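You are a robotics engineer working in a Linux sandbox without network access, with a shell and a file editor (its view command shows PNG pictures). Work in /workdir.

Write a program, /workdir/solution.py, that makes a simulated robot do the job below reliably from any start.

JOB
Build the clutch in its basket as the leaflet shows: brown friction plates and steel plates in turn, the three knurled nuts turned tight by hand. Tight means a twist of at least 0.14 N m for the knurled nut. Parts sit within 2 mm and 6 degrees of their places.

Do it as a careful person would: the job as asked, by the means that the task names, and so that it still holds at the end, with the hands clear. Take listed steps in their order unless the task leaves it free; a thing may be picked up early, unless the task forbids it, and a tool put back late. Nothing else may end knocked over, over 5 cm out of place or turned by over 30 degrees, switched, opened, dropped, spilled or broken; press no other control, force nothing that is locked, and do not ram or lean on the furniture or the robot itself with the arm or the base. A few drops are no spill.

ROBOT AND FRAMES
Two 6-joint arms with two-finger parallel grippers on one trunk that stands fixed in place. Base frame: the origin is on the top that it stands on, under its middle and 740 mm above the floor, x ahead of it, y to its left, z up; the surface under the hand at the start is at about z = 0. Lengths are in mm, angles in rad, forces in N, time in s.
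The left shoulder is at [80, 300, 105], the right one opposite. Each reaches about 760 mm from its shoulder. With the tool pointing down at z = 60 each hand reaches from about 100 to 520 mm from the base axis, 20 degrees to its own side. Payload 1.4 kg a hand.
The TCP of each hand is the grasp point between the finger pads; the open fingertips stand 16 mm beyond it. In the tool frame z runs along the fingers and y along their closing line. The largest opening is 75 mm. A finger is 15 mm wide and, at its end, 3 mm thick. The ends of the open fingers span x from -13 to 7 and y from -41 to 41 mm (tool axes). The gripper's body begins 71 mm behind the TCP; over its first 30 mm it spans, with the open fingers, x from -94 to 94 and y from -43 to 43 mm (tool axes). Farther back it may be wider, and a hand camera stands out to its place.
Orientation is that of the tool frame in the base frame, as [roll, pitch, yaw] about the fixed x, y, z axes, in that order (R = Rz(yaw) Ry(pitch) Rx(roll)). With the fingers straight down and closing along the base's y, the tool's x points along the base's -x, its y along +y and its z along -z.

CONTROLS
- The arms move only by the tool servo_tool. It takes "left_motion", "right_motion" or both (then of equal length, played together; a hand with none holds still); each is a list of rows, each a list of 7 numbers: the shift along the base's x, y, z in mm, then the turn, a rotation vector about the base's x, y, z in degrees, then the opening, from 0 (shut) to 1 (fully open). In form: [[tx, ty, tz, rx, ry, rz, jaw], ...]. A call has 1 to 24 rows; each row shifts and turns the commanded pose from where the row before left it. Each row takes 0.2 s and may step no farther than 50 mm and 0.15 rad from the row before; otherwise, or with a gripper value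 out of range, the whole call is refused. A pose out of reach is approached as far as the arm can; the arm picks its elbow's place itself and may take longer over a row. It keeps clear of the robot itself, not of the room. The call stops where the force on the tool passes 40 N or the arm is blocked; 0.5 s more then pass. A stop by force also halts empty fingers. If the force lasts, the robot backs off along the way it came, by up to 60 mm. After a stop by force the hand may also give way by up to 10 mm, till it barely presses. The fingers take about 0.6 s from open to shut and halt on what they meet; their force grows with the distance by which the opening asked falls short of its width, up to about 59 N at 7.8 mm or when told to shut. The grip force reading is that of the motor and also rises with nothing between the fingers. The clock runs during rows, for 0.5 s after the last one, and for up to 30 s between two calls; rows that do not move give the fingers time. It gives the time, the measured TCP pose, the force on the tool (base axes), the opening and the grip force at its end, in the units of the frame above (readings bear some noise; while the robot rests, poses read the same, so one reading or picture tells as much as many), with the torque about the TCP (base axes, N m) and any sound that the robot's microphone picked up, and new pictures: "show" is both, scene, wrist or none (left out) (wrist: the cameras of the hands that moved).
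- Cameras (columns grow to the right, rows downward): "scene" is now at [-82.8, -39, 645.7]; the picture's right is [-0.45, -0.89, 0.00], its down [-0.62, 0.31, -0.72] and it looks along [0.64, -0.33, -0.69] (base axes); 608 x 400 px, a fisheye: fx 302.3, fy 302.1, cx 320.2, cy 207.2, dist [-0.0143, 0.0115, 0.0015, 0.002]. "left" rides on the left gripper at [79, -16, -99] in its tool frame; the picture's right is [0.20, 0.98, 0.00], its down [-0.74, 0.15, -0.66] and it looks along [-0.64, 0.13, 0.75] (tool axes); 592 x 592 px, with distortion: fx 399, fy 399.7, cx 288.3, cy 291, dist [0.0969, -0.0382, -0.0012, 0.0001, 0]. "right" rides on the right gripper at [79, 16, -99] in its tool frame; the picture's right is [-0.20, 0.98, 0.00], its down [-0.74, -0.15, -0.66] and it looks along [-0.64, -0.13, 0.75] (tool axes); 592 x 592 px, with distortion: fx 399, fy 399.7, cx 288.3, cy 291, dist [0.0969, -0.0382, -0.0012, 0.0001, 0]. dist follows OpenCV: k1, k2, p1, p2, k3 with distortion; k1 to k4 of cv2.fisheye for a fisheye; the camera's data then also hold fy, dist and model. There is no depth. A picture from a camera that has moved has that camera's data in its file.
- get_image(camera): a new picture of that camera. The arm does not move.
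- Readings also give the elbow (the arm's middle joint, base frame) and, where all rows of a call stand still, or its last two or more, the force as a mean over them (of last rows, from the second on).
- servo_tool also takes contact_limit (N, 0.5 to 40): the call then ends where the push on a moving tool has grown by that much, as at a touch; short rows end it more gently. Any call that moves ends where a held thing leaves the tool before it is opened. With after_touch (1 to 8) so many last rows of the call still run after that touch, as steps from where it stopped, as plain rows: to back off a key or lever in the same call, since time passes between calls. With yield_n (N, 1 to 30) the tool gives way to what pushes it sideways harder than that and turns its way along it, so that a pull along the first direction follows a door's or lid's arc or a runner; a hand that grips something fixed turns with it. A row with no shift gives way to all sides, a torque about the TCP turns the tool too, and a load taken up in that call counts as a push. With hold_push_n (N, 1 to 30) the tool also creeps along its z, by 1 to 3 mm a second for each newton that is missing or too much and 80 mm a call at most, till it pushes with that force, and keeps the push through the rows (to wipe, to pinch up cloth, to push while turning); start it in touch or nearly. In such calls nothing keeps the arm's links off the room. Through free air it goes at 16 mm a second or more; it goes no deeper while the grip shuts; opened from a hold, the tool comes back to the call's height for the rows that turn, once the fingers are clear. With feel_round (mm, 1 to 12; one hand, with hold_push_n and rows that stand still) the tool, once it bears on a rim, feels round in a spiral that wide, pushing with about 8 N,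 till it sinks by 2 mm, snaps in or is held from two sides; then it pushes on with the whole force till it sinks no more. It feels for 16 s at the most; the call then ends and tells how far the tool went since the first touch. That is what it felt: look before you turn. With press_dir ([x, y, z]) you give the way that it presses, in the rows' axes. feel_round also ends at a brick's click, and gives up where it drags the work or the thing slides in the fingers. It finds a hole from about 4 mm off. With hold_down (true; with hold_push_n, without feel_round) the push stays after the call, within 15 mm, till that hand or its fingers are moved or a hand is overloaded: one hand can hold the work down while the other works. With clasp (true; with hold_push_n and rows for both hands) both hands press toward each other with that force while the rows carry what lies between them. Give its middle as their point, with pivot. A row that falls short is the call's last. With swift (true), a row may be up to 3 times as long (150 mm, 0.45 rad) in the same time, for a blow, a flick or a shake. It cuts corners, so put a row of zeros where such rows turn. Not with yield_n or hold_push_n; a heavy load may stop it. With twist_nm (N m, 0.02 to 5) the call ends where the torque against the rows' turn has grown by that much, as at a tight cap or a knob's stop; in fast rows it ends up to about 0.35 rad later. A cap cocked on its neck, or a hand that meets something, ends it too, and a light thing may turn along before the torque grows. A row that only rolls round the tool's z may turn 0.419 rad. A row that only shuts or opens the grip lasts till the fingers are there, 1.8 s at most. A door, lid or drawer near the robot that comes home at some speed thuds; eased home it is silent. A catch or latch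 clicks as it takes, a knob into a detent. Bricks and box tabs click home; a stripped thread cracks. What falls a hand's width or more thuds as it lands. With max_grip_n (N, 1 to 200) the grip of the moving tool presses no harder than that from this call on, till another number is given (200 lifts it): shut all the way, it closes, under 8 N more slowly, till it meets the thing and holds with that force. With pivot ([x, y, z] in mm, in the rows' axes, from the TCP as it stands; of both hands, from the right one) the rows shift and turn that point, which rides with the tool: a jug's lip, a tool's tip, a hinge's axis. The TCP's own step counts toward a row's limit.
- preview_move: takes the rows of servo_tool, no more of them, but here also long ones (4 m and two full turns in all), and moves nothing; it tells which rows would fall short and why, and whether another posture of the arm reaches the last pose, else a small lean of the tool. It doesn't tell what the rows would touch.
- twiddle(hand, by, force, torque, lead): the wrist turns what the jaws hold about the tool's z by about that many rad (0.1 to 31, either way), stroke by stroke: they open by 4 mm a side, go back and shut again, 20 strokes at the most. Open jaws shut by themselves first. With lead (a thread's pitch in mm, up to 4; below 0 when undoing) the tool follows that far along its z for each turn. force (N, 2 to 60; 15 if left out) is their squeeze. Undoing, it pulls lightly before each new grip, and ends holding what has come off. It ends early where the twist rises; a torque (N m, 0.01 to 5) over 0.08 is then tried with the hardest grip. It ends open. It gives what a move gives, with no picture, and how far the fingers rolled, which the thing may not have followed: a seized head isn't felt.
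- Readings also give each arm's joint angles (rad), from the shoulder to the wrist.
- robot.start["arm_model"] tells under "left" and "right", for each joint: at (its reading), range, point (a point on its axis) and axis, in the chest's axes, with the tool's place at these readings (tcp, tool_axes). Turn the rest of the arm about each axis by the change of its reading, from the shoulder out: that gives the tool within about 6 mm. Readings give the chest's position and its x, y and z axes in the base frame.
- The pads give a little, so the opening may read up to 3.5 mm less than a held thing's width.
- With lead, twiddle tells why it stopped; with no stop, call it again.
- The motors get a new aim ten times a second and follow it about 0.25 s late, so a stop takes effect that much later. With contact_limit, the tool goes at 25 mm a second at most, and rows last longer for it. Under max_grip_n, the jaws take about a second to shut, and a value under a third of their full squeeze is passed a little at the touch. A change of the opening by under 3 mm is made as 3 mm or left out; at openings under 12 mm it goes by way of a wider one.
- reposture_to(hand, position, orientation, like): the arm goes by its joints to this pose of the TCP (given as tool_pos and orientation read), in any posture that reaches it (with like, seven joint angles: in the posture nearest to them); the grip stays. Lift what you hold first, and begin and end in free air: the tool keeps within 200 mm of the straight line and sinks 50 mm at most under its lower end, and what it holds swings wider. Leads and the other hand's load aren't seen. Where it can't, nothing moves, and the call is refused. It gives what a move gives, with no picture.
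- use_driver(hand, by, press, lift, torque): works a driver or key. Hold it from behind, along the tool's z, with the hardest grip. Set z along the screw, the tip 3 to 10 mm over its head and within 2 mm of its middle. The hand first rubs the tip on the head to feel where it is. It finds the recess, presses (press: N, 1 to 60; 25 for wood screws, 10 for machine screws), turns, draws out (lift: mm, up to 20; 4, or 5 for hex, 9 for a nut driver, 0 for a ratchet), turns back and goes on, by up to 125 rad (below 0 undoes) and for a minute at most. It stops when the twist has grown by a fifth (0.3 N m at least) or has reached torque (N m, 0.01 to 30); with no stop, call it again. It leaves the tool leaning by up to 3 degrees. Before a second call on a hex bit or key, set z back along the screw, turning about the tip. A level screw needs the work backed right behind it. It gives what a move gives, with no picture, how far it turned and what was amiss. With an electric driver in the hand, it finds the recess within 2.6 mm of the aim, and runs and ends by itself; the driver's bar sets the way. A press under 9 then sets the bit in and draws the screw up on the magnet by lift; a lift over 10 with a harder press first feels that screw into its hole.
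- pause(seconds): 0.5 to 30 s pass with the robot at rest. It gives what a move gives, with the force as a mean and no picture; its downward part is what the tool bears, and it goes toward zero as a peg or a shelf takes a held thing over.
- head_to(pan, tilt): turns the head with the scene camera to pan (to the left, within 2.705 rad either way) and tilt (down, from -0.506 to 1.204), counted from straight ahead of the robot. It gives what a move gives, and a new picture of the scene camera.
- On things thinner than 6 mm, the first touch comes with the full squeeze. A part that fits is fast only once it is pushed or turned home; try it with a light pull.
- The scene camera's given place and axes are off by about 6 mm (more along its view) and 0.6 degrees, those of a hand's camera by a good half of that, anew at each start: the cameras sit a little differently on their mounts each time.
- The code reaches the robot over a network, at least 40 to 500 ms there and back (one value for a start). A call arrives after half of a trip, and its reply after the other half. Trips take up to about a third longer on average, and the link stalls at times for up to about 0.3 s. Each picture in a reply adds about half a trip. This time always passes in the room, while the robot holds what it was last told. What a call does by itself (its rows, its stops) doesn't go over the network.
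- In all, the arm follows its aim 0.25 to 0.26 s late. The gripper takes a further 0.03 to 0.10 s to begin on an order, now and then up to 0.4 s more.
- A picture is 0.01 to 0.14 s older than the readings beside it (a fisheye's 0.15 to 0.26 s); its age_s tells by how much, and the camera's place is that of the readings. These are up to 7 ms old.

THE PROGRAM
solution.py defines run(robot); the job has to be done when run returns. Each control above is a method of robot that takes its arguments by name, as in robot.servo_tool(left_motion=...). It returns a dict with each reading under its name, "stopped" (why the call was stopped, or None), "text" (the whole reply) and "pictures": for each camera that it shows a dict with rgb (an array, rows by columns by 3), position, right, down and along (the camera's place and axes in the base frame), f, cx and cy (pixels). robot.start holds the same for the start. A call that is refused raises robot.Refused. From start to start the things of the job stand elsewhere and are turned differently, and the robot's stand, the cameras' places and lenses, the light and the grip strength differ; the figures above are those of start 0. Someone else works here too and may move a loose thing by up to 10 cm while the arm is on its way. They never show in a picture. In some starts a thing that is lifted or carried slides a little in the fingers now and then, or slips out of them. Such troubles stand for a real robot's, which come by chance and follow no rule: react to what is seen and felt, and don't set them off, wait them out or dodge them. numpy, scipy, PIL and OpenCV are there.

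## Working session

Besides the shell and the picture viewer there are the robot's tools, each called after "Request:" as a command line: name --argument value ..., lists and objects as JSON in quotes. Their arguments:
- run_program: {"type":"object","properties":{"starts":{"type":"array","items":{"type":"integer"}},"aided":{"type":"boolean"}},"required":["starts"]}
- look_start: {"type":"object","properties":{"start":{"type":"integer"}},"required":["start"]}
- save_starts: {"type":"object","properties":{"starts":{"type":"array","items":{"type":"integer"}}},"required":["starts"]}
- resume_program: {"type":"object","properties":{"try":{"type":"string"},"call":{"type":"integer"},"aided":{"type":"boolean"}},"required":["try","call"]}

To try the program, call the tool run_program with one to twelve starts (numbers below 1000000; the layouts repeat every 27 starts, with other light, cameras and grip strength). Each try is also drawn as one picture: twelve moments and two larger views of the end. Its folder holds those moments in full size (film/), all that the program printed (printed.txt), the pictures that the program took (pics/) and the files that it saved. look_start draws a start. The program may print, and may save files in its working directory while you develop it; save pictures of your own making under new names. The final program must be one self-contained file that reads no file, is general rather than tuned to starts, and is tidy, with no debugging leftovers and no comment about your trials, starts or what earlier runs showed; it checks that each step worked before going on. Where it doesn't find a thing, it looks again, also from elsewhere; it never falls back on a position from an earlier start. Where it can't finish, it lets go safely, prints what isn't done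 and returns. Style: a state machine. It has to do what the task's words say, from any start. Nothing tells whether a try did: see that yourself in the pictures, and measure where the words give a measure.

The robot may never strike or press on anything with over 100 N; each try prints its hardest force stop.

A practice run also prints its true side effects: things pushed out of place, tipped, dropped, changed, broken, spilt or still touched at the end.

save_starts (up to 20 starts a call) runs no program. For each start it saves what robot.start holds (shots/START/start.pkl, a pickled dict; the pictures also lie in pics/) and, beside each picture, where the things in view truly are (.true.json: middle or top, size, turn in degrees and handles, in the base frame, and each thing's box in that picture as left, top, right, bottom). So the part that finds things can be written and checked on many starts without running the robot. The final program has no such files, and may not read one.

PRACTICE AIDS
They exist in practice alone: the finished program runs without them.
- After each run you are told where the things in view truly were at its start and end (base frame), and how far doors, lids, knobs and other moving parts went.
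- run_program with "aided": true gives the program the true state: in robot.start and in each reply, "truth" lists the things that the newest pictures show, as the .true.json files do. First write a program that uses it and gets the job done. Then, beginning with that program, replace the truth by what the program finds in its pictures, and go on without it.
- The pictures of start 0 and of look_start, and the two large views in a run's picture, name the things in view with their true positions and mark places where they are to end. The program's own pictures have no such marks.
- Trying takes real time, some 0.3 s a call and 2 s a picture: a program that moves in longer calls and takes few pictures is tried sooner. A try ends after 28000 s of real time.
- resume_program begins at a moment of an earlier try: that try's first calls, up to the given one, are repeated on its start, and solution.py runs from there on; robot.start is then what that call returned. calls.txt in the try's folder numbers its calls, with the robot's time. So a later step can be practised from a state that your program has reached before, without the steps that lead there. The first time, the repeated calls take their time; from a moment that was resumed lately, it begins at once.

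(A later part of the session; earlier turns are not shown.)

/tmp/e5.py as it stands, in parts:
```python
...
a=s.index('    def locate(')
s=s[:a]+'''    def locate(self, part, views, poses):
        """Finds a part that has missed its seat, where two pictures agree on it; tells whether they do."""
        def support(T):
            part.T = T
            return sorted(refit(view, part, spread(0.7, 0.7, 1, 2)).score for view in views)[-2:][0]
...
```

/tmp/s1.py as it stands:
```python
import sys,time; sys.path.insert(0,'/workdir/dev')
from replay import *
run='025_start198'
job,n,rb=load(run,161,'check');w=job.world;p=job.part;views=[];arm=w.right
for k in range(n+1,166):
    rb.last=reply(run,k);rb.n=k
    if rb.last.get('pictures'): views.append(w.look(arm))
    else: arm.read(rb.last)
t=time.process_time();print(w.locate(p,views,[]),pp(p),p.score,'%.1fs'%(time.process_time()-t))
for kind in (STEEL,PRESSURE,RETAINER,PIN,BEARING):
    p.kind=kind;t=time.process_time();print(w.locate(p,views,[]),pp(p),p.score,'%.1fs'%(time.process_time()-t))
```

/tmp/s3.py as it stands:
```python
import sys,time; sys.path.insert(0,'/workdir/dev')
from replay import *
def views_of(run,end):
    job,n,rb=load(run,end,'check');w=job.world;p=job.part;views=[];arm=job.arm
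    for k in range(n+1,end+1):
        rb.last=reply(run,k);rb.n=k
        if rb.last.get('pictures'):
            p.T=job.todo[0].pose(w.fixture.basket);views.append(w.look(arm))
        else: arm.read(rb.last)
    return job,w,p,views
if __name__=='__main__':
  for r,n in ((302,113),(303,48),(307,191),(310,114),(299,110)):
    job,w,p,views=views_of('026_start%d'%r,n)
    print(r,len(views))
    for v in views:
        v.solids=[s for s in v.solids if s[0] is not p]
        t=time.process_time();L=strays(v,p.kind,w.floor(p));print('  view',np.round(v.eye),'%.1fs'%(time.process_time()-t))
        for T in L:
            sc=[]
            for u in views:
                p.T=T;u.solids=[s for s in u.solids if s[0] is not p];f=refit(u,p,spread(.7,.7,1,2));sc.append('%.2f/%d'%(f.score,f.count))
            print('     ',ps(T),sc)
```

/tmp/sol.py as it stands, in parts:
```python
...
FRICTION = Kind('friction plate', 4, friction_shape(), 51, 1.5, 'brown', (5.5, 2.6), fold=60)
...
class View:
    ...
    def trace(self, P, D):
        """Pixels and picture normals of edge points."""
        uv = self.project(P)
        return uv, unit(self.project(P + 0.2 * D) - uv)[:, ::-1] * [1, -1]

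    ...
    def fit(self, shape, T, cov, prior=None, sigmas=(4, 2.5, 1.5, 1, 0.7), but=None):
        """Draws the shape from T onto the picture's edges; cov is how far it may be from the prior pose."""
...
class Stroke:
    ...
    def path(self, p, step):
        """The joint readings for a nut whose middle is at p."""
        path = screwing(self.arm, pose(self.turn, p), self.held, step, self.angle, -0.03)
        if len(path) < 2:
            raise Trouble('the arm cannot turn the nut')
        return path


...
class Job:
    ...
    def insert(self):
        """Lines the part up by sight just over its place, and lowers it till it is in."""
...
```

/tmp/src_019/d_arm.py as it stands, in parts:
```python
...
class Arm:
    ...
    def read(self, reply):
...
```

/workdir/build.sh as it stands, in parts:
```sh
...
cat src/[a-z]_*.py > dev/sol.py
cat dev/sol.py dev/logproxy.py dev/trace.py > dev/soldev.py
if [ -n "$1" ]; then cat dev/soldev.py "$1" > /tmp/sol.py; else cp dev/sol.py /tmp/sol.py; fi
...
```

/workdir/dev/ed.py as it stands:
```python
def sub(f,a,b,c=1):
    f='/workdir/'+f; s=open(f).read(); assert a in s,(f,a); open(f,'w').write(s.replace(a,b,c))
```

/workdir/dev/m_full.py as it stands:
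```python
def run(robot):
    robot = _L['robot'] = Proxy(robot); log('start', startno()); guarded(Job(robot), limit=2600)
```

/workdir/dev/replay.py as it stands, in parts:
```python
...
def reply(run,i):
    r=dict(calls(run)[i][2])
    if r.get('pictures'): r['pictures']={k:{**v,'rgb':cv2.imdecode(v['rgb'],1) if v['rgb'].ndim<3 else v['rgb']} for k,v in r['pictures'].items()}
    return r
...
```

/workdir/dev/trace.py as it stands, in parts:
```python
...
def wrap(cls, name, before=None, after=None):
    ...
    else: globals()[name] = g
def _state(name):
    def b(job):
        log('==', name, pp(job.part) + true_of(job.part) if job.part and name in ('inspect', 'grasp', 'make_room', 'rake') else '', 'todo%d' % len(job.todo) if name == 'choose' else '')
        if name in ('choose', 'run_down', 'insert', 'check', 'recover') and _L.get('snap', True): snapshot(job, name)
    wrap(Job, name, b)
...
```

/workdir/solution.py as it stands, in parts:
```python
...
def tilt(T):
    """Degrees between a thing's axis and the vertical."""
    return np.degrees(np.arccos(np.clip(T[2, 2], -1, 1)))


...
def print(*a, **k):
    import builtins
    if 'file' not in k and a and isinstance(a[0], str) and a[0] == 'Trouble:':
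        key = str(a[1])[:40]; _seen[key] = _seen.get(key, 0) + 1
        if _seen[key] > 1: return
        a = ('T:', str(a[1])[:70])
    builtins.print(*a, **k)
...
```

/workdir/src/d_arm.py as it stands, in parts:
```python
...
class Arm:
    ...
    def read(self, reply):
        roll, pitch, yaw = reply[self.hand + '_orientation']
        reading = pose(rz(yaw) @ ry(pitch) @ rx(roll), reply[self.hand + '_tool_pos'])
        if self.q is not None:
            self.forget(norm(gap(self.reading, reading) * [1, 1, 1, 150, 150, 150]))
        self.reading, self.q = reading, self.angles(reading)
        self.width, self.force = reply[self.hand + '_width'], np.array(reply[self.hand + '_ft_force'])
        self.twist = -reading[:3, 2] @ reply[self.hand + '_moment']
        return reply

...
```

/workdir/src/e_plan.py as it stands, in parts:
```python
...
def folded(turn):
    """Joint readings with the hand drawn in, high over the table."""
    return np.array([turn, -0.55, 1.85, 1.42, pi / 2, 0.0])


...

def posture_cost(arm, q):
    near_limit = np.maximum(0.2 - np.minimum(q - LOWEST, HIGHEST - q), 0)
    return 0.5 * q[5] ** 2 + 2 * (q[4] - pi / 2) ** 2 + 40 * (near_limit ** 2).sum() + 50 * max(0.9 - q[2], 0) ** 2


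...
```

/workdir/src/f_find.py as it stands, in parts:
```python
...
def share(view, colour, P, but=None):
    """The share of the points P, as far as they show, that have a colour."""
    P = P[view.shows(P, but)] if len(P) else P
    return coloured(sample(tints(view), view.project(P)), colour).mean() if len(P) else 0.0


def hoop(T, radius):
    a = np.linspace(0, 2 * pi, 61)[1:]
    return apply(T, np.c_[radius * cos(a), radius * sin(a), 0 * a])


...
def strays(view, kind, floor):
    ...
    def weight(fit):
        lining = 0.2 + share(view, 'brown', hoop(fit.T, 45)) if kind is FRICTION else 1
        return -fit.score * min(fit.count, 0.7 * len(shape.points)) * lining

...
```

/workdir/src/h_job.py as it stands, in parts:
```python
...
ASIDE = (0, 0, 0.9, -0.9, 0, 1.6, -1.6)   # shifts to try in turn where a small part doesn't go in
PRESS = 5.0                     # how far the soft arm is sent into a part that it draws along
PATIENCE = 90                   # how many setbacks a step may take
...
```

```bash
cd /workdir && cat > /tmp/e2.py <<'E'
import sys; sys.path.insert(0,'/workdir/dev')
from ed import sub
sub('src/f_find.py',"0.2 + share(view, 'brown', hoop(fit.T, 45)) if kind is FRICTION","0.2 + share(coarse, 'brown', hoop(fit.T, 45)) if kind is FRICTION")
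sub('src/d_arm.py',"""        self.width, self.force = reply[self.hand + '_width'], np.array(reply[self.hand + '_ft_force'])
        self.twist = -reading[:3, 2] @ reply[self.hand + '_moment']
""","""        self.width, self.twist = reply[self.hand + '_width'], -reading[:3, 2] @ reply[self.hand + '_moment']
""")
s=open('dev/trace.py').read()
s=s.replace("def _state(name):","wrap(Arm, 'read', None, lambda r, c, a, reply: setattr(a, 'force', np.array(reply[a.hand + '_ft_force'])))\ndef _state(name):",1)
open('dev/trace.py','w').write(s)
E
python /tmp/e2.py && ./build.sh dev/m_full.py >/dev/null; python /tmp/s3.py | grep -A1 -E "view|^[0-9]" | grep -v '^--'; python /tmp/s1.py | head -1; cat build.sh; cat dev/dry.py; cat dev/m_full.py; python -m pyflakes --version
```

```text
302 2
  view [-41.  94. 237.] 6.8s
      (11.6,30.3,63.0 t0 y5) ['0.64/613', '0.61/517']
  view [-78. 104. 189.] 5.1s
      (11.5,30.4,63.3 t0 y5) ['0.64/613', '0.61/515']
303 2
  view [-96.  12. 228.] 6.0s
      (-37.9,-0.0,63.6 t0 y2) ['0.71/496', '0.68/380']
  view [-35.  15. 223.] 5.9s
      (-37.9,-0.1,63.3 t0 y2) ['0.71/496', '0.68/380']
307 3
  view [-67. -11. 224.] 4.7s
      (19.6,32.7,63.1 t0 y19) ['0.63/430', '0.65/474', '0.65/406']
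  view [-75. 106. 190.] 5.6s
      (19.7,32.6,63.2 t0 y19) ['0.63/430', '0.65/474', '0.65/406']
  view [-59. 111. 195.] 4.9s
      (19.7,32.6,63.2 t0 y19) ['0.63/430', '0.65/474', '0.65/406']
310 2
  view [-29. -40. 238.] 6.3s
      (11.6,30.9,63.5 t0 y-0) ['0.66/580', '0.66/526']
  view [-101.  -94.  180.] 5.3s
      (11.4,30.6,63.4 t0 y-0) ['0.66/580', '0.66/526']
299 3
  view [-13. -75. 177.] 2.6s
  view [-107.  -83.  181.] 6.3s
  view [ -63. -117.  183.] 5.9s
True F(6.2,-4.3,62.6 t5 y52)s1.7 0.6777138226365949 9.0s
#!/bin/bash
# build.sh [dev main file]  -> solution.py ; dev/sol.py = src only ; dev/soldev.py = src + trace
cd /workdir
cat src/[a-z]_*.py > dev/sol.py
cat dev/sol.py dev/logproxy.py dev/trace.py > dev/soldev.py
if [ -n "$1" ]; then cat dev/soldev.py "$1" > /tmp/sol.py; else cp dev/sol.py /tmp/sol.py; fi
python -m py_compile /tmp/sol.py && cp /tmp/sol.py solution.py
"""Dry run: ideal kinematic robot, perception from a list of true parts."""
import sys,pickle,time; sys.path.insert(0,'/workdir/dev')
import soldev as S; from soldev import *
from lay import things,SH
KN={v:k for k,v in SHORT.items()}
class Fake:
    class Refused(Exception): pass
    def __init__(s,start):
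        s.start=start;s.n=0;s.last=dict(start);s.T={};s.clock=0;s.pics=0
        for h in('left','right'):
            r,p,y=start[h+'_orientation'];s.T[h]=pose(rz(y)@ry(p)@rx(r),start[h+'_tool_pos'])
    def servo_tool(s,show=None,**kw):
        from scipy.spatial.transform import Rotation as Ro
        s.n+=1;r=dict(s.last);s.pics+=bool(show)
        for h in('left','right'):
            rows=kw.get(h+'_motion')
            if not rows: continue
            assert len(rows)<=24
            for row in rows:
                assert norm(row[:3])<=50 and norm(radians(row[3:6]))<=(.45 if kw.get('swift') else .15) and 0<=row[6]<=1,row
                s.T[h]=nudge(s.T[h],np.r_[row[:3],radians(row[3:6])])
            s.clock+=.2*len(rows)+.8
            r[h+'_tool_pos']=s.T[h][:3,3];r[h+'_orientation']=Ro.from_matrix(s.T[h][:3,:3]).as_euler('xyz');w=row[6]*75
            pl=s.job.plan
            if pl and pl.arm.hand==h and abs(w-pl.grip.squeeze)<.1 and (s.job.world.load or abs(s.last[h+'_width']-pl.grip.loose)<.1 and len(rows)==1): w=pl.grip.width
            if kw.get('max_grip_n',200)<200 or kw.get('twist_nm') or (w==0 and s.job.stroke and not s.job.world.load and s.job.part and s.job.part.kind is NUT and s.job.part.p[2]>95): w=19
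            r[h+'_moment']=[0,0,.3*(w==19)]
            r[h+'_width']=w
        r['clock']=s.clock;r['stopped']='torque' if kw.get('twist_nm',0)>.205 else None;s.last=r;return r
    def twiddle(s,**kw): s.n+=1;return {**s.last,'stopped':'tight'}
def truth(n):
    try: return [(KN[k],T) for k,T in pickle.load(open('/workdir/dev/maps.pkl','rb'))[n]]
    except Exception: pass
    T=things(n);out=[]
    st=pickle.load(open(f'/workdir/shots/{n}/start.pkl','rb'));K=inv(find_fixture(View(st['pictures']['scene'])).T)
    for t in T:
        if t['name'] in SH: out.append((KN[SH[t['name']]],pose(None,[*apply(K,t['centre'])[:2],t['centre'][2]])))
    for k,ps_ in((RETAINER,[(135,y,22) for y in(115,165,215)]),(PIN,[(120,-20,10.25)]),(NUT,[(135,-y,17) for y in(115,165,215)])):
        for p in ps_[:k.count-sum(a is k for a,_ in out)]: out.append((k,pose(None,p)))
    return out
def dry(n):
    st=pickle.load(open(f'/workdir/shots/{n}/start.pkl','rb'));rb=Fake(st);S._L.update(robot=rb,f=None,path=f'/tmp/dry{n}.txt',snap=False)
    hidden=[Part(k,T) for k,T in truth(n)]
    def look(w,arm):
        arm.play([],0,show='wrist');v=View(st['pictures'][arm.hand]);w.stage(v,arm);arm.calibrated=True;return v
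    def revisit(w,v,p):
        if v.shows(apply(p.T,p.kind.shape.skin(4)),p).mean()>.4: p.sure=max(p.sure,v.scale(p.p));p.view=v.given
    def discover(w,v,d):
        for p in list(hidden):
            if norm(p.p-v.eye)<SIGHT and v.shows(apply(p.T,p.kind.shape.skin(4)),p).mean()>.6: hidden.remove(p);w.parts.append(p);p.sure=v.scale(p.p);p.view=v.given;p.score=.6
    World.look=look;World.revisit=revisit;World.discover=discover;World.weigh=lambda *a:True;World.seated=lambda w,v,p,s:(setattr(p,'T',s),setattr(p,'score',.6))
    def nh(j,h): j.part.T=j.todo[0].pose(pose(),max(h,92.8));return max(h,92.8)
    Job.nut_height=nh
    def wg(w,v,a):
        if _sys._getframe(2).f_code.co_name=='start_thread': w.load.T=lifted(w.load.T,-8)
        return True
    import sys as _sys
    World.weigh=wg
    job=rb.job=Job(rb);t=time.process_time();job.run();print(n,'todo',len(job.todo),'calls',rb.n,'pics',rb.pics,'clock %.0f cpu %.0f'%(rb.clock,time.process_time()-t),flush=True)
if __name__=='__main__':
    for n in sys.argv[1:]: dry(int(n))
def run(robot):
    robot = _L['robot'] = Proxy(robot); log('start', startno()); guarded(Job(robot), limit=2600)
python3.13: No module named pyflakes
```

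```bash
cd /workdir && timeout 500 python dev/dry.py 13 | tail -3; ./build.sh; cat > /tmp/unused.py <<'E'
import ast,re,collections
src=open('/workdir/solution.py').read();t=ast.parse(src)
names=collections.Counter(re.findall(r'[A-Za-z_]\w*',re.sub(r'#.*|""".*?"""','',src)))
print('once:',[n for n in {x.name for x in ast.walk(t) if isinstance(x,(ast.FunctionDef,ast.ClassDef))}|{x.id for x in ast.walk(t) if isinstance(x,ast.Name) and isinstance(x.ctx,ast.Store)}|{x.attr for x in ast.walk(t) if isinstance(x,ast.Attribute) and isinstance(x.ctx,ast.Store)}|{a.name for x in ast.walk(t) if isinstance(x,(ast.Import,ast.ImportFrom)) for a in x.names} if names[n]==1])
for f in ast.walk(t):
    if isinstance(f,ast.FunctionDef):
        used={x.id for x in ast.walk(f) if isinstance(x,ast.Name) and isinstance(x.ctx,ast.Load)}
        un=[a.arg for a in f.args.args if a.arg not in used and a.arg!='self']+[x.id for x in ast.walk(f) if isinstance(x,ast.Name) and isinstance(x.ctx,ast.Store) and x.id not in used and x.id!='_']
        if un: print(f.name,un)
print('long lines',sum(len(l)>130 for l in src.split('\n')),max(map(len,src.split('\n'))))
E
python /tmp/unused.py; cp -r src keep/src_027
```

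```text
13 todo 0 calls 599 pics 143 clock 1032 cpu 19
once: []
posture_cost ['arm']
long lines 4 137
```

```bash
cd /workdir && sed -i 's/def posture_cost(arm, q):/def posture_cost(q):/; s/posture_cost(arm, q)/posture_cost(q)/' src/e_plan.py && ./build.sh && awk 'length>130{print FILENAME": "FNR": "$0}' src/*.py
```

```text
src/e_plan.py: 152:         aim = folded(turn) + rng.normal(size=6) * [0, 0.45, 0.45, 0.25, 0.15, 0.9] + rng.uniform() * np.array([0, 0.7, -0.4, -0.3, 0, 0])
src/f_find.py: 146:     match += 0.5 * cv2.filter2D(brown, -1, (lining - 0.5 * (r < 58) * (1 - lining)) / lining.sum(), borderType=cv2.BORDER_CONSTANT)
src/g_world.py: 256:                 same = part.kind is kind and part.view is view.given and norm(part.p - p) < 2 and abs(tilt(part.T) - tilt(fit.T)) < 8
src/h_job.py: 239:                 sides = np.roll([(0, 60, -60, 110, -110), (30, 90, 105, -20, -45), (-30, -90, -105, 20, 45)], -part.tries - len(seen), 0)
```

```bash
cd /workdir && cat > /tmp/e3.py <<'E'
import sys; sys.path.insert(0,'/workdir/dev')
from ed import sub
sub('src/e_plan.py',"""        aim = folded(turn) + rng.normal(size=6) * [0, 0.45, 0.45, 0.25, 0.15, 0.9] + rng.uniform() * np.array([0, 0.7, -0.4, -0.3, 0, 0])
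""","""        aim = folded(turn) + rng.normal(size=6) * [0, 0.45, 0.45, 0.25, 0.15, 0.9]
        aim += rng.uniform() * np.array([0, 0.7, -0.4, -0.3, 0, 0])
""")
sub('src/f_find.py',"""    match += 0.5 * cv2.filter2D(brown, -1, (lining - 0.5 * (r < 58) * (1 - lining)) / lining.sum(), borderType=cv2.BORDER_CONSTANT)
""","""    kernel = (lining - 0.5 * (r < 58) * (1 - lining)) / lining.sum()
    match += 0.5 * cv2.filter2D(brown, -1, kernel, borderType=cv2.BORDER_CONSTANT)
""")
sub('src/g_world.py',"""                same = part.kind is kind and part.view is view.given and norm(part.p - p) < 2 and abs(tilt(part.T) - tilt(fit.T)) < 8
                if same or (part.view is view.given and fit.score < part.score + 0.01):
""","""                same = part.kind is kind and norm(part.p - p) < 2 and abs(tilt(part.T) - tilt(fit.T)) < 8
                if part.view is view.given and (same or fit.score < part.score + 0.01):
""")
sub('src/h_job.py',"""                sides = np.roll([(0, 60, -60, 110, -110), (30, 90, 105, -20, -45), (-30, -90, -105, 20, 45)], -part.tries - len(seen), 0)
""","""                sides = np.roll(SIDES, -part.tries - len(seen), 0)
""")
sub('src/h_job.py',"""PRESS = 5.0 ""","""SIDES = ((0, 60, -60, 110, -110), (30, 90, 105, -20, -45), (-30, -90, -105, 20, 45))   # the hand's rolls for a look
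PRESS = 5.0 """)
E
python /tmp/e3.py && ./build.sh && timeout 500 python dev/dry.py 4 | tail -1; ./build.sh; rm -r keep/src_027; cp -r src keep/src_027; cp solution.py keep/solution_027.py; tail -5 solution.py
```

```text
4 todo 0 calls 592 pics 137 clock 990 cpu 22
            self.travel(arm, folded(arm.q[0]))


def run(robot):
    Job(robot).run()
```

Request:
run_program --starts '[405,406,407,408,409,410,411,412,413,414,415,416]' --aided false

```text
start 405: the program ran to its end; ended at 1029 s after 562 calls; force stops 0; side effects: none; picture: runs/027_start405/film.png
truly, at the start (base frame, mm): friction plate middle [75.0, -126.0, 2.0], turned -98.0 degrees; steel clutch plate middle [180.0, -505.0, 13.0], turned -86.0 degrees; friction plate middle [180.0, -365.0, 14.0], turned -96.0 degrees; steel clutch plate middle [320.0, -35.0, 13.0], turned -78.0 degrees; friction plate middle [180.0, 105.0, 14.0], turned -102.0 degrees; steel clutch plate middle [320.0, -365.0, 13.0], turned -70.0 degrees; friction plate middle [323.0, 103.0, 14.0], turned -104.0 degrees; pressure plate middle [338.0, -468.0, 20.0], turned -152.0 degrees; release bearing middle [401.0, -183.0, 5.0], turned -53.0 degrees; clutch spring middle [406.0, -136.0, 14.0], turned 3.0 degrees; clutch spring middle [119.0, 15.0, 14.0], turned 69.0 degrees; clutch spring middle [458.0, -202.0, 14.0], turned -147.0 degrees; knurled nut middle [459.0, -260.0, 7.0], turned 174.0 degrees; knurled nut middle [382.0, -263.0, 7.0], turned -65.0 degrees; clutch basket middle [290.0, -200.0, 55.0], turned -90.0 degrees; leaflet middle [607.0, -159.0, 133.0], turned -90.0 degrees
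truly, at the end (base frame, mm): friction plate middle [291.0, -200.0, 48.0], turned -152.0 degrees; friction plate middle [290.0, -199.0, 53.0], turned -31.0 degrees; friction plate middle [291.0, -200.0, 38.0], turned 148.0 degrees; friction plate middle [290.0, -201.0, 43.0], turned 149.0 degrees; pressure plate middle [289.0, -200.0, 65.0], turned -92.0 degrees; release bearing middle [289.0, -199.0, 75.0], turned -49.0 degrees; lifter pin middle [289.0, -199.0, 81.0], turned 171.0 degrees; clutch spring middle [278.0, -176.0, 75.0], turned 65.0 degrees; spring retainer middle [276.0, -222.0, 91.0], turned 142.0 degrees; clutch spring middle [316.0, -200.0, 75.0], turned -21.0 degrees; spring retainer middle [278.0, -176.0, 91.0], turned -130.0 degrees; clutch spring middle [275.0, -223.0, 75.0], turned -145.0 degrees; spring retainer middle [317.0, -201.0, 91.0], turned -164.0 degrees; knurled nut middle [277.0, -177.0, 100.0], turned -157.0 degrees; knurled nut middle [316.0, -201.0, 100.0], turned -49.0 degrees; knurled nut middle [276.0, -223.0, 100.0], turned -159.0 degrees

start 406: the program ran to its end; ended at 1148 s after 603 calls; force stops 0; side effects: none; picture: runs/027_start406/film.png
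truly, at the start (base frame, mm): friction plate middle [180.0, 65.0, 14.0], turned -90.0 degrees; steel clutch plate middle [180.0, -405.0, 13.0], turned -86.0 degrees; friction plate middle [180.0, -265.0, 14.0], turned -96.0 degrees; steel clutch plate middle [320.0, 65.0, 13.0], turned -78.0 degrees; friction plate middle [180.0, 205.0, 14.0], turned -102.0 degrees; steel clutch plate middle [320.0, -265.0, 13.0], turned -70.0 degrees; friction plate middle [320.0, 205.0, 14.0], turned -108.0 degrees; pressure plate middle [320.0, -481.0, 17.0], turned -155.0 degrees; release bearing middle [329.0, -207.0, 13.0], turned 99.0 degrees; clutch spring middle [408.0, -48.0, 14.0], turned -3.0 degrees; clutch spring middle [541.0, 278.0, 14.0], turned -103.0 degrees; clutch spring middle [180.0, 321.0, 14.0], turned 114.0 degrees; knurled nut middle [433.0, -170.0, 7.0], turned 153.0 degrees; knurled nut middle [432.0, -287.0, 19.0], turned 164.0 degrees; knurled nut middle [481.0, -345.0, 7.0], turned 142.0 degrees; clutch basket middle [290.0, -100.0, 55.0], turned -90.0 degrees
truly, at the end (base frame, mm): friction plate middle [290.0, -101.0, 38.0], turned -92.0 degrees; friction plate middle [290.0, -100.0, 48.0], turned -92.0 degrees; friction plate middle [290.0, -100.0, 43.0], turned -152.0 degrees; steel clutch plate middle [290.0, -100.0, 50.0], turned -92.0 degrees; friction plate middle [290.0, -100.0, 53.0], turned -92.0 degrees; pressure plate middle [290.0, -101.0, 65.0], turned -92.0 degrees; release bearing middle [290.0, -101.0, 75.0], turned 96.0 degrees; lifter pin middle [290.0, -101.0, 81.0], turned 6.0 degrees; clutch spring middle [316.0, -101.0, 75.0], turned 11.0 degrees; spring retainer middle [277.0, -122.0, 91.0], turned -103.0 degrees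; clutch spring middle [277.0, -122.0, 75.0], turned 165.0 degrees; spring retainer middle [277.0, -76.0, 91.0], turned -124.0 degrees; clutch spring middle [277.0, -77.0, 75.0], turned 132.0 degrees; spring retainer middle [317.0, -101.0, 91.0], turned 113.0 degrees; knurled nut middle [277.0, -77.0, 100.0], turned 135.0 degrees; knurled nut middle [316.0, -101.0, 100.0], turned -160.0 degrees
Trouble: the fingers did not get round the lifter pin

start 407: the program ran to its end; ended at 1263 s after 607 calls; force stops 0; side effects: none; picture: runs/027_start407/film.png
truly, at the start (base frame, mm): friction plate middle [180.0, 65.0, 14.0], turned -90.0 degrees; steel clutch plate middle [180.0, -405.0, 13.0], turned -86.0 degrees; friction plate middle [180.0, -265.0, 14.0], turned -96.0 degrees; steel clutch plate middle [320.0, 65.0, 13.0], turned -78.0 degrees; friction plate middle [180.0, 205.0, 14.0], turned -102.0 degrees; steel clutch plate middle [320.0, -265.0, 13.0], turned -70.0 degrees; friction plate middle [320.0, 205.0, 14.0], turned -108.0 degrees; pressure plate middle [221.0, -426.0, 22.0], turned -41.0 degrees; release bearing middle [449.0, -45.0, 5.0], turned -148.0 degrees; clutch spring middle [543.0, 208.0, 14.0], turned 87.0 degrees; spring retainer middle [425.0, 115.0, 22.0], turned -90.0 degrees; clutch spring middle [498.0, 218.0, 14.0], turned 88.0 degrees; spring retainer middle [425.0, 65.0, 22.0], turned -90.0 degrees; clutch spring middle [422.0, -110.0, 14.0], turned 30.0 degrees; knurled nut middle [463.0, -142.0, 7.0], turned 54.0 degrees; knurled nut middle [487.0, -267.0, 7.0], turned -6.0 degrees
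truly, at the end (base frame, mm): friction plate middle [290.0, -99.0, 38.0], turned -152.0 degrees; steel clutch plate middle [289.0, -100.0, 50.0], turned -2.0 degrees; friction plate middle [289.0, -100.0, 48.0], turned -152.0 degrees; friction plate middle [291.0, -100.0, 43.0], turned -92.0 degrees; friction plate middle [291.0, -100.0, 53.0], turned -92.0 degrees; pressure plate middle [291.0, -100.0, 65.0], turned 28.0 degrees; release bearing middle [291.0, -100.0, 75.0], turned 144.0 degrees; lifter pin middle [291.0, -100.0, 81.0], turned 101.0 degrees; clutch spring middle [278.0, -76.0, 75.0], turned 34.0 degrees; spring retainer middle [276.0, -122.0, 91.0], turned -87.0 degrees; clutch spring middle [276.0, -122.0, 75.0], turned 8.0 degrees; spring retainer middle [278.0, -76.0, 91.0], turned 163.0 degrees; clutch spring middle [317.0, -100.0, 75.0], turned 9.0 degrees; spring retainer middle [317.0, -100.0, 91.0], turned -171.0 degrees; knurled nut middle [276.0, -123.0, 100.0], turned 38.0 degrees; knurled nut middle [277.0, -77.0, 100.0], turned -44.0 degrees

start 408: the program ran to its end; ended at 1132 s after 592 calls; force stops 0; side effects: none; picture: runs/027_start408/film.png
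truly, at the start (base frame, mm): friction plate middle [180.0, 65.0, 14.0], turned -90.0 degrees; steel clutch plate middle [180.0, -405.0, 13.0], turned -86.0 degrees; friction plate middle [180.0, -265.0, 14.0], turned -96.0 degrees; steel clutch plate middle [320.0, 65.0, 13.0], turned -78.0 degrees; friction plate middle [180.0, 205.0, 14.0], turned -102.0 degrees; steel clutch plate middle [320.0, -265.0, 13.0], turned -70.0 degrees; friction plate middle [320.0, 205.0, 14.0], turned -108.0 degrees; pressure plate middle [301.0, -378.0, 20.0], turned -54.0 degrees; release bearing middle [466.0, -149.0, 5.0], turned 154.0 degrees; clutch spring middle [503.0, 226.0, 14.0], turned -27.0 degrees; clutch spring middle [414.0, 324.0, 14.0], turned 131.0 degrees; clutch spring middle [573.0, 189.0, 14.0], turned 81.0 degrees; knurled nut middle [476.0, -201.0, 7.0], turned -66.0 degrees; knurled nut middle [342.0, -202.0, 7.0], turned -82.0 degrees; knurled nut middle [409.0, -281.0, 19.0], turned 35.0 degrees; clutch basket middle [290.0, -100.0, 55.0], turned -90.0 degrees
truly, at the end (base frame, mm): friction plate middle [290.0, -100.0, 38.0], turned -91.0 degrees; friction plate middle [290.0, -100.0, 48.0], turned -32.0 degrees; friction plate middle [290.0, -100.0, 43.0], turned -152.0 degrees; friction plate middle [291.0, -100.0, 53.0], turned 148.0 degrees; pressure plate middle [290.0, -101.0, 65.0], turned 28.0 degrees; release bearing middle [290.0, -101.0, 75.0], turned 80.0 degrees; lifter pin middle [290.0, -101.0, 81.0], turned -19.0 degrees; clutch spring middle [317.0, -100.0, 75.0], turned -63.0 degrees; spring retainer middle [277.0, -122.0, 91.0], turned -121.0 degrees; clutch spring middle [277.0, -123.0, 75.0], turned 31.0 degrees; spring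 retainer middle [278.0, -77.0, 91.0], turned -79.0 degrees; clutch spring middle [278.0, -77.0, 75.0], turned 14.0 degrees; spring retainer middle [317.0, -101.0, 91.0], turned -98.0 degrees; knurled nut middle [276.0, -123.0, 100.0], turned -122.0 degrees; knurled nut middle [316.0, -101.0, 100.0], turned -56.0 degrees; knurled nut middle [277.0, -77.0, 100.0], turned 70.0 degrees

start 409: the program ran to its end; ended at 1100 s after 624 calls; force stops 0; side effects: none; picture: runs/027_start409/film.png
truly, at the start (base frame, mm): friction plate middle [260.0, -291.0, 2.0], turned -51.0 degrees; steel clutch plate middle [555.0, -513.0, 13.0], turned -41.0 degrees; friction plate middle [456.0, -414.0, 14.0], turned -51.0 degrees; steel clutch plate middle [322.0, -81.0, 13.0], turned -33.0 degrees; friction plate middle [124.0, -81.0, 14.0], turned -57.0 degrees; steel clutch plate middle [555.0, -315.0, 13.0], turned -25.0 degrees; friction plate middle [223.0, 18.0, 14.0], turned -63.0 degrees; pressure plate middle [631.0, -450.0, 23.0], turned -171.0 degrees; release bearing middle [471.0, -398.0, 14.0], turned -17.0 degrees; clutch spring middle [442.0, 28.0, 14.0], turned 0.0 degrees; spring retainer middle [361.0, 28.0, 22.0], turned -45.0 degrees; clutch spring middle [388.0, 189.0, 14.0], turned -76.0 degrees; clutch spring middle [225.0, 209.0, 14.0], turned 66.0 degrees; knurled nut middle [471.0, -117.0, 7.0], turned -144.0 degrees; knurled nut middle [613.0, -254.0, 19.0], turned 31.0 degrees; clutch basket middle [417.0, -219.0, 55.0], turned -45.0 degrees
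truly, at the end (base frame, mm): friction plate middle [418.0, -219.0, 53.0], turned 13.0 degrees; friction plate middle [418.0, -219.0, 43.0], turned -107.0 degrees; friction plate middle [418.0, -219.0, 48.0], turned -47.0 degrees; friction plate middle [417.0, -219.0, 38.0], turned -107.0 degrees; pressure plate middle [417.0, -219.0, 65.0], turned -167.0 degrees; release bearing middle [417.0, -219.0, 75.0], turned -15.0 degrees; lifter pin middle [417.0, -219.0, 81.0], turned -165.0 degrees; clutch spring middle [437.0, -201.0, 75.0], turned -29.0 degrees; spring retainer middle [392.0, -212.0, 91.0], turned -37.0 degrees; clutch spring middle [424.0, -245.0, 75.0], turned -172.0 degrees; spring retainer middle [436.0, -201.0, 91.0], turned -61.0 degrees; clutch spring middle [393.0, -212.0, 75.0], turned 6.0 degrees; spring retainer middle [423.0, -246.0, 91.0], turned -165.0 degrees; knurled nut middle [436.0, -201.0, 100.0], turned -171.0 degrees; knurled nut middle [392.0, -212.0, 100.0], turned 116.0 degrees; knurled nut middle [423.0, -245.0, 100.0], turned 33.0 degrees
Trouble: the fingers did not get round the steel plate

start 410: the program ran to its end; ended at 1246 s after 642 calls; force stops 0; side effects: none; picture: runs/027_start410/film.png
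truly, at the start (base frame, mm): friction plate middle [233.0, -315.0, 2.0], turned -33.0 degrees; steel clutch plate middle [554.0, -512.0, 14.0], turned -44.0 degrees; friction plate middle [456.0, -414.0, 14.0], turned -51.0 degrees; steel clutch plate middle [322.0, -81.0, 13.0], turned -33.0 degrees; friction plate middle [124.0, -81.0, 14.0], turned -57.0 degrees; steel clutch plate middle [555.0, -315.0, 13.0], turned -25.0 degrees; friction plate middle [223.0, 18.0, 14.0], turned -63.0 degrees; pressure plate middle [575.0, -462.0, 20.0], turned -43.0 degrees; lifter pin middle [681.0, -503.0, 10.0], turned 153.0 degrees; clutch spring middle [493.0, -87.0, 14.0], turned -135.0 degrees; spring retainer middle [361.0, 28.0, 22.0], turned -45.0 degrees; clutch spring middle [363.0, 105.0, 14.0], turned 47.0 degrees; clutch spring middle [397.0, 74.0, 14.0], turned 80.0 degrees; clutch basket middle [417.0, -219.0, 55.0], turned -45.0 degrees; leaflet middle [625.0, 17.0, 133.0], turned -45.0 degrees
truly, at the end (base frame, mm): friction plate middle [417.0, -219.0, 53.0], turned 13.0 degrees; friction plate middle [417.0, -219.0, 43.0], turned -107.0 degrees; friction plate middle [416.0, -219.0, 48.0], turned -107.0 degrees; friction plate middle [418.0, -220.0, 38.0], turned -107.0 degrees; pressure plate middle [417.0, -219.0, 65.0], turned -48.0 degrees; release bearing middle [418.0, -219.0, 75.0], turned -127.0 degrees; lifter pin middle [418.0, -219.0, 81.0], turned 168.0 degrees; spring retainer middle [423.0, -245.0, 91.0], turned -134.0 degrees; clutch spring middle [423.0, -246.0, 75.0], turned -166.0 degrees; spring retainer middle [392.0, -211.0, 91.0], turned -76.0 degrees; clutch spring middle [392.0, -212.0, 75.0], turned -92.0 degrees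; knurled nut middle [436.0, -201.0, 100.0], turned -110.0 degrees; knurled nut middle [392.0, -212.0, 100.0], turned 144.0 degrees; knurled nut middle [423.0, -245.0, 100.0], turned 65.0 degrees; clutch basket middle [417.0, -219.0, 55.0], turned -47.0 degrees
Trouble: the nut has not taken its thread
Trouble: the fingers did not get round the knurled nut
Trouble: the fingers did not get round the knurled nut

start 411: the program ran to its end; ended at 1446 s after 669 calls; force stops 0; side effects: none; picture: runs/027_start411/film.png
truly, at the start (base frame, mm): friction plate middle [180.0, -135.0, 14.0], turned -90.0 degrees; steel clutch plate middle [180.0, -605.0, 13.0], turned -86.0 degrees; friction plate middle [180.0, -465.0, 14.0], turned -96.0 degrees; steel clutch plate middle [320.0, -135.0, 13.0], turned -78.0 degrees; friction plate middle [180.0, 5.0, 14.0], turned -102.0 degrees; steel clutch plate middle [320.0, -465.0, 13.0], turned -70.0 degrees; friction plate middle [320.0, 5.0, 14.0], turned -108.0 degrees; pressure plate middle [260.0, -676.0, 17.0], turned 139.0 degrees; release bearing middle [-12.0, -488.0, 5.0], turned 85.0 degrees; clutch spring middle [329.0, 145.0, 14.0], turned 123.0 degrees; clutch spring middle [96.0, 100.0, 14.0], turned 76.0 degrees; clutch spring middle [475.0, -298.0, 14.0], turned 148.0 degrees; spring retainer middle [425.0, -185.0, 22.0], turned -90.0 degrees; knurled nut middle [398.0, -282.0, 7.0], turned -22.0 degrees; knurled nut middle [482.0, -429.0, 7.0], turned 78.0 degrees; clutch basket middle [290.0, -300.0, 55.0], turned -90.0 degrees
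truly, at the end (base frame, mm): friction plate middle [290.0, -301.0, 53.0], turned -151.0 degrees; friction plate middle [290.0, -301.0, 48.0], turned -92.0 degrees; friction plate middle [290.0, -300.0, 38.0], turned 149.0 degrees; friction plate middle [290.0, -300.0, 43.0], turned -152.0 degrees; pressure plate middle [290.0, -299.0, 65.0], turned 148.0 degrees; release bearing middle [290.0, -299.0, 75.0], turned -163.0 degrees; lifter pin middle [290.0, -299.0, 81.0], turned 172.0 degrees; clutch spring middle [276.0, -322.0, 75.0], turned -24.0 degrees; spring retainer middle [276.0, -322.0, 91.0], turned 169.0 degrees; clutch spring middle [317.0, -300.0, 75.0], turned 62.0 degrees; spring retainer middle [277.0, -277.0, 91.0], turned -143.0 degrees; clutch spring middle [278.0, -277.0, 75.0], turned 151.0 degrees; spring retainer middle [317.0, -300.0, 91.0], turned -67.0 degrees; knurled nut middle [316.0, -301.0, 100.0], turned -11.0 degrees; knurled nut middle [276.0, -323.0, 100.0], turned 137.0 degrees; knurled nut middle [277.0, -277.0, 100.0], turned 25.0 degrees
Trouble: the steel plate is not in the fingers as it should be

start 412: the program ran to its end; ended at 1507 s after 706 calls; force stops 0; side effects: none; picture: runs/027_start412/film.png
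truly, at the start (base frame, mm): friction plate middle [221.0, -342.0, 2.0], turned -62.0 degrees; steel clutch plate middle [555.0, -513.0, 13.0], turned -41.0 degrees; friction plate middle [456.0, -414.0, 14.0], turned -51.0 degrees; steel clutch plate middle [322.0, -81.0, 13.0], turned -33.0 degrees; friction plate middle [124.0, -81.0, 14.0], turned -57.0 degrees; steel clutch plate middle [555.0, -315.0, 13.0], turned -25.0 degrees; friction plate middle [223.0, 18.0, 14.0], turned -63.0 degrees; pressure plate middle [684.0, -470.0, 18.0], turned 29.0 degrees; release bearing middle [653.0, -592.0, 5.0], turned 174.0 degrees; clutch spring middle [123.0, 104.0, 14.0], turned -55.0 degrees; clutch spring middle [410.0, 163.0, 14.0], turned 141.0 degrees; clutch spring middle [278.0, 267.0, 14.0], turned 12.0 degrees; leaflet middle [659.0, -5.0, 133.0], turned -45.0 degrees
truly, at the end (base frame, mm): friction plate middle [418.0, -219.0, 53.0], turned 13.0 degrees; friction plate middle [417.0, -219.0, 43.0], turned -47.0 degrees; friction plate middle [417.0, -219.0, 48.0], turned -107.0 degrees; friction plate middle [417.0, -219.0, 38.0], turned -107.0 degrees; pressure plate middle [417.0, -219.0, 65.0], turned 73.0 degrees; release bearing middle [417.0, -219.0, 75.0], turned -133.0 degrees; lifter pin middle [417.0, -219.0, 81.0], turned -135.0 degrees; clutch spring middle [436.0, -200.0, 75.0], turned -118.0 degrees; spring retainer middle [437.0, -201.0, 91.0], turned -37.0 degrees; clutch spring middle [392.0, -212.0, 75.0], turned 97.0 degrees; spring retainer middle [392.0, -212.0, 91.0], turned -106.0 degrees; clutch spring middle [424.0, -245.0, 75.0], turned -97.0 degrees; spring retainer middle [424.0, -245.0, 91.0], turned -60.0 degrees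; knurled nut middle [436.0, -201.0, 100.0], turned -19.0 degrees; knurled nut middle [423.0, -245.0, 100.0], turned -13.0 degrees; knurled nut middle [392.0, -212.0, 100.0], turned -155.0 degrees

start 413: the program ran to its end; ended at 1248 s after 623 calls; force stops 0; side effects: none; picture: runs/027_start413/film.png
truly, at the start (base frame, mm): friction plate middle [180.0, 65.0, 14.0], turned -90.0 degrees; steel clutch plate middle [180.0, -405.0, 13.0], turned -86.0 degrees; friction plate middle [180.0, -265.0, 14.0], turned -96.0 degrees; steel clutch plate middle [320.0, 65.0, 13.0], turned -78.0 degrees; friction plate middle [180.0, 205.0, 14.0], turned -102.0 degrees; steel clutch plate middle [320.0, -265.0, 13.0], turned -70.0 degrees; friction plate middle [327.0, 206.0, 14.0], turned -108.0 degrees; pressure plate middle [298.0, -346.0, 23.0], turned 103.0 degrees; release bearing middle [481.0, -358.0, 5.0], turned -175.0 degrees; lifter pin middle [478.0, -289.0, 10.0], turned -90.0 degrees; clutch spring middle [435.0, 329.0, 14.0], turned -17.0 degrees; clutch spring middle [522.0, 162.0, 14.0], turned 134.0 degrees; clutch spring middle [433.0, -38.0, 14.0], turned -42.0 degrees; knurled nut middle [481.0, -82.0, 7.0], turned 43.0 degrees; knurled nut middle [338.0, -246.0, 12.0], turned -132.0 degrees; knurled nut middle [393.0, -295.0, 9.0], turned -78.0 degrees
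truly, at the end (base frame, mm): friction plate middle [290.0, -100.0, 38.0], turned -152.0 degrees; friction plate middle [290.0, -100.0, 48.0], turned -31.0 degrees; friction plate middle [291.0, -100.0, 43.0], turned 89.0 degrees; friction plate middle [290.0, -100.0, 53.0], turned -152.0 degrees; pressure plate middle [290.0, -99.0, 65.0], turned 148.0 degrees; release bearing middle [290.0, -99.0, 75.0], turned -141.0 degrees; lifter pin middle [290.0, -99.0, 81.0], turned -172.0 degrees; clutch spring middle [277.0, -122.0, 75.0], turned -104.0 degrees; spring retainer middle [276.0, -122.0, 91.0], turned -118.0 degrees; clutch spring middle [278.0, -77.0, 75.0], turned 72.0 degrees; spring retainer middle [278.0, -77.0, 91.0], turned 177.0 degrees; clutch spring middle [316.0, -101.0, 75.0], turned -101.0 degrees; spring retainer middle [316.0, -101.0, 91.0], turned -173.0 degrees; knurled nut middle [276.0, -123.0, 100.0], turned -7.0 degrees; knurled nut middle [316.0, -101.0, 100.0], turned 19.0 degrees; knurled nut middle [277.0, -77.0, 100.0], turned -26.0 degrees

start 414: the program ran to its end; ended at 1406 s after 701 calls; force stops 0; side effects: none; picture: runs/027_start414/film.png
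truly, at the start (base frame, mm): friction plate middle [180.0, 65.0, 14.0], turned -90.0 degrees; steel clutch plate middle [180.0, -405.0, 13.0], turned -86.0 degrees; friction plate middle [180.0, -265.0, 14.0], turned -96.0 degrees; steel clutch plate middle [320.0, 65.0, 13.0], turned -78.0 degrees; friction plate middle [180.0, 205.0, 14.0], turned -102.0 degrees; steel clutch plate middle [320.0, -265.0, 13.0], turned -70.0 degrees; friction plate middle [320.0, 205.0, 14.0], turned -108.0 degrees; pressure plate middle [272.0, -346.0, 19.0], turned 65.0 degrees; release bearing middle [404.0, -56.0, 5.0], turned -1.0 degrees; clutch spring middle [369.0, 378.0, 14.0], turned 145.0 degrees; clutch spring middle [541.0, 158.0, 14.0], turned 76.0 degrees; clutch spring middle [557.0, 330.0, 14.0], turned -155.0 degrees; knurled nut middle [425.0, -130.0, 7.0], turned 98.0 degrees; knurled nut middle [390.0, -276.0, 10.0], turned 32.0 degrees; knurled nut middle [425.0, -315.0, 17.0], turned -90.0 degrees; clutch basket middle [290.0, -100.0, 55.0], turned -90.0 degrees
truly, at the end (base frame, mm): friction plate middle [290.0, -99.0, 38.0], turned -91.0 degrees; friction plate middle [290.0, -100.0, 48.0], turned -91.0 degrees; friction plate middle [289.0, -100.0, 43.0], turned -92.0 degrees; friction plate middle [291.0, -100.0, 53.0], turned -92.0 degrees; pressure plate middle [290.0, -101.0, 65.0], turned 28.0 degrees; release bearing middle [290.0, -100.0, 75.0], turned -10.0 degrees; lifter pin middle [290.0, -100.0, 81.0], turned -77.0 degrees; clutch spring middle [278.0, -76.0, 75.0], turned 69.0 degrees; spring retainer middle [277.0, -76.0, 91.0], turned -82.0 degrees; clutch spring middle [317.0, -101.0, 75.0], turned 20.0 degrees; spring retainer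 middle [277.0, -123.0, 91.0], turned 14.0 degrees; clutch spring middle [277.0, -122.0, 75.0], turned 104.0 degrees; spring retainer middle [317.0, -101.0, 91.0], turned -37.0 degrees; knurled nut middle [277.0, -77.0, 100.0], turned 107.0 degrees; knurled nut middle [276.0, -123.0, 100.0], turned -150.0 degrees; knurled nut middle [316.0, -101.0, 100.0], turned -46.0 degrees

start 415: the program ran to its end; ended at 1295 s after 648 calls; force stops 0; side effects: none; picture: runs/027_start415/film.png
truly, at the start (base frame, mm): friction plate middle [224.0, -288.0, 2.0], turned -67.0 degrees; steel clutch plate middle [490.0, -586.0, 1.0], turned -30.0 degrees; friction plate middle [456.0, -414.0, 14.0], turned -51.0 degrees; steel clutch plate middle [322.0, -81.0, 13.0], turned -33.0 degrees; friction plate middle [125.0, -81.0, 14.0], turned -54.0 degrees; steel clutch plate middle [555.0, -315.0, 13.0], turned -25.0 degrees; friction plate middle [223.0, 18.0, 14.0], turned -63.0 degrees; pressure plate middle [611.0, -364.0, 23.0], turned -15.0 degrees; release bearing middle [540.0, -459.0, 5.0], turned 12.0 degrees; lifter pin middle [614.0, -570.0, 10.0], turned 51.0 degrees; clutch spring middle [369.0, 186.0, 14.0], turned -19.0 degrees; spring retainer middle [361.0, 28.0, 22.0], turned -45.0 degrees; clutch spring middle [384.0, 95.0, 14.0], turned 138.0 degrees; clutch spring middle [495.0, -58.0, 14.0], turned -96.0 degrees; knurled nut middle [637.0, -173.0, 7.0], turned -63.0 degrees; knurled nut middle [537.0, -116.0, 7.0], turned 162.0 degrees
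truly, at the end (base frame, mm): friction plate middle [417.0, -219.0, 53.0], turned 13.0 degrees; friction plate middle [417.0, -220.0, 43.0], turned -47.0 degrees; friction plate middle [417.0, -219.0, 48.0], turned -106.0 degrees; friction plate middle [417.0, -220.0, 38.0], turned -107.0 degrees; pressure plate middle [417.0, -219.0, 65.0], turned 73.0 degrees; release bearing middle [417.0, -219.0, 75.0], turned -34.0 degrees; clutch spring middle [424.0, -244.0, 75.0], turned -119.0 degrees; spring retainer middle [423.0, -245.0, 91.0], turned -134.0 degrees; clutch spring middle [391.0, -211.0, 75.0], turned -52.0 degrees; spring retainer middle [391.0, -212.0, 91.0], turned -61.0 degrees; clutch spring middle [436.0, -201.0, 75.0], turned -113.0 degrees; spring retainer middle [436.0, -201.0, 91.0], turned -70.0 degrees; knurled nut middle [392.0, -212.0, 100.0], turned -63.0 degrees; knurled nut middle [436.0, -201.0, 100.0], turned -26.0 degrees; knurled nut middle [423.0, -245.0, 100.0], turned 151.0 degrees; clutch basket middle [417.0, -219.0, 55.0], turned -47.0 degrees
Trouble: the fingers did not get round the knurled nut

start 416: the program ran to its end; ended at 1190 s after 637 calls; force stops 0; side effects: none; picture: runs/027_start416/film.png
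truly, at the start (base frame, mm): friction plate middle [125.0, -38.0, 2.0], turned -91.0 degrees; friction plate middle [180.0, -265.0, 14.0], turned -96.0 degrees; steel clutch plate middle [320.0, 65.0, 13.0], turned -78.0 degrees; friction plate middle [180.0, 205.0, 14.0], turned -102.0 degrees; steel clutch plate middle [320.0, -265.0, 13.0], turned -70.0 degrees; friction plate middle [320.0, 205.0, 14.0], turned -108.0 degrees; pressure plate middle [299.0, -370.0, 20.0], turned -87.0 degrees; release bearing middle [159.0, -162.0, 5.0], turned -21.0 degrees; lifter pin middle [384.0, -449.0, 7.0], turned -90.0 degrees; clutch spring middle [519.0, 227.0, 14.0], turned 23.0 degrees; clutch spring middle [273.0, 314.0, 14.0], turned -9.0 degrees; clutch spring middle [403.0, -130.0, 14.0], turned 94.0 degrees; knurled nut middle [440.0, -139.0, 7.0], turned 74.0 degrees; knurled nut middle [399.0, -79.0, 7.0], turned 77.0 degrees; knurled nut middle [545.0, -323.0, 7.0], turned 42.0 degrees; clutch basket middle [290.0, -100.0, 55.0], turned -90.0 degrees
truly, at the end (base frame, mm): friction plate middle [291.0, -100.0, 38.0], turned -151.0 degrees; friction plate middle [290.0, -100.0, 48.0], turned -92.0 degrees; friction plate middle [290.0, -99.0, 43.0], turned -92.0 degrees; friction plate middle [291.0, -99.0, 53.0], turned -92.0 degrees; pressure plate middle [290.0, -99.0, 65.0], turned -92.0 degrees; release bearing middle [291.0, -99.0, 75.0], turned -52.0 degrees; lifter pin middle [291.0, -99.0, 81.0], turned 159.0 degrees; clutch spring middle [277.0, -122.0, 75.0], turned -65.0 degrees; spring retainer middle [278.0, -76.0, 91.0], turned -84.0 degrees; clutch spring middle [278.0, -76.0, 75.0], turned -62.0 degrees; spring retainer middle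 [277.0, -123.0, 91.0], turned 6.0 degrees; clutch spring middle [317.0, -100.0, 75.0], turned 88.0 degrees; spring retainer middle [317.0, -100.0, 91.0], turned -4.0 degrees; knurled nut middle [277.0, -77.0, 100.0], turned 43.0 degrees; knurled nut middle [316.0, -101.0, 100.0], turned 55.0 degrees; knurled nut middle [276.0, -123.0, 100.0], turned 12.0 degrees
Trouble: the steel plate is not in the fingers as it should be
```

```bash
cd /workdir; ls runs/027_start406 runs/027_start406/film; python -c "
from PIL import Image
im=Image.open('runs/027_start406/film.png');print(im.size)"; ls runs/027_start406/pics | tail -4; du -sh runs; df -h /workdir | tail -1
```

```text
runs/027_start406:
calls.txt
film
film.png
pics
printed.txt
solution.py

runs/027_start406/film:
00_0s.png
01_50s.png
02_103s.png
03_138s.png
04_199s.png
05_284s.png
06_399s.png
07_546s.png
08_749s.png
09_878s.png
10_1029s.png
11_1148s.png
(1280, 1000)
610_right.json
610_right.png
628_right.json
628_right.png
21G	runs
/dev/vda        252G   23G   59G  28% /
```

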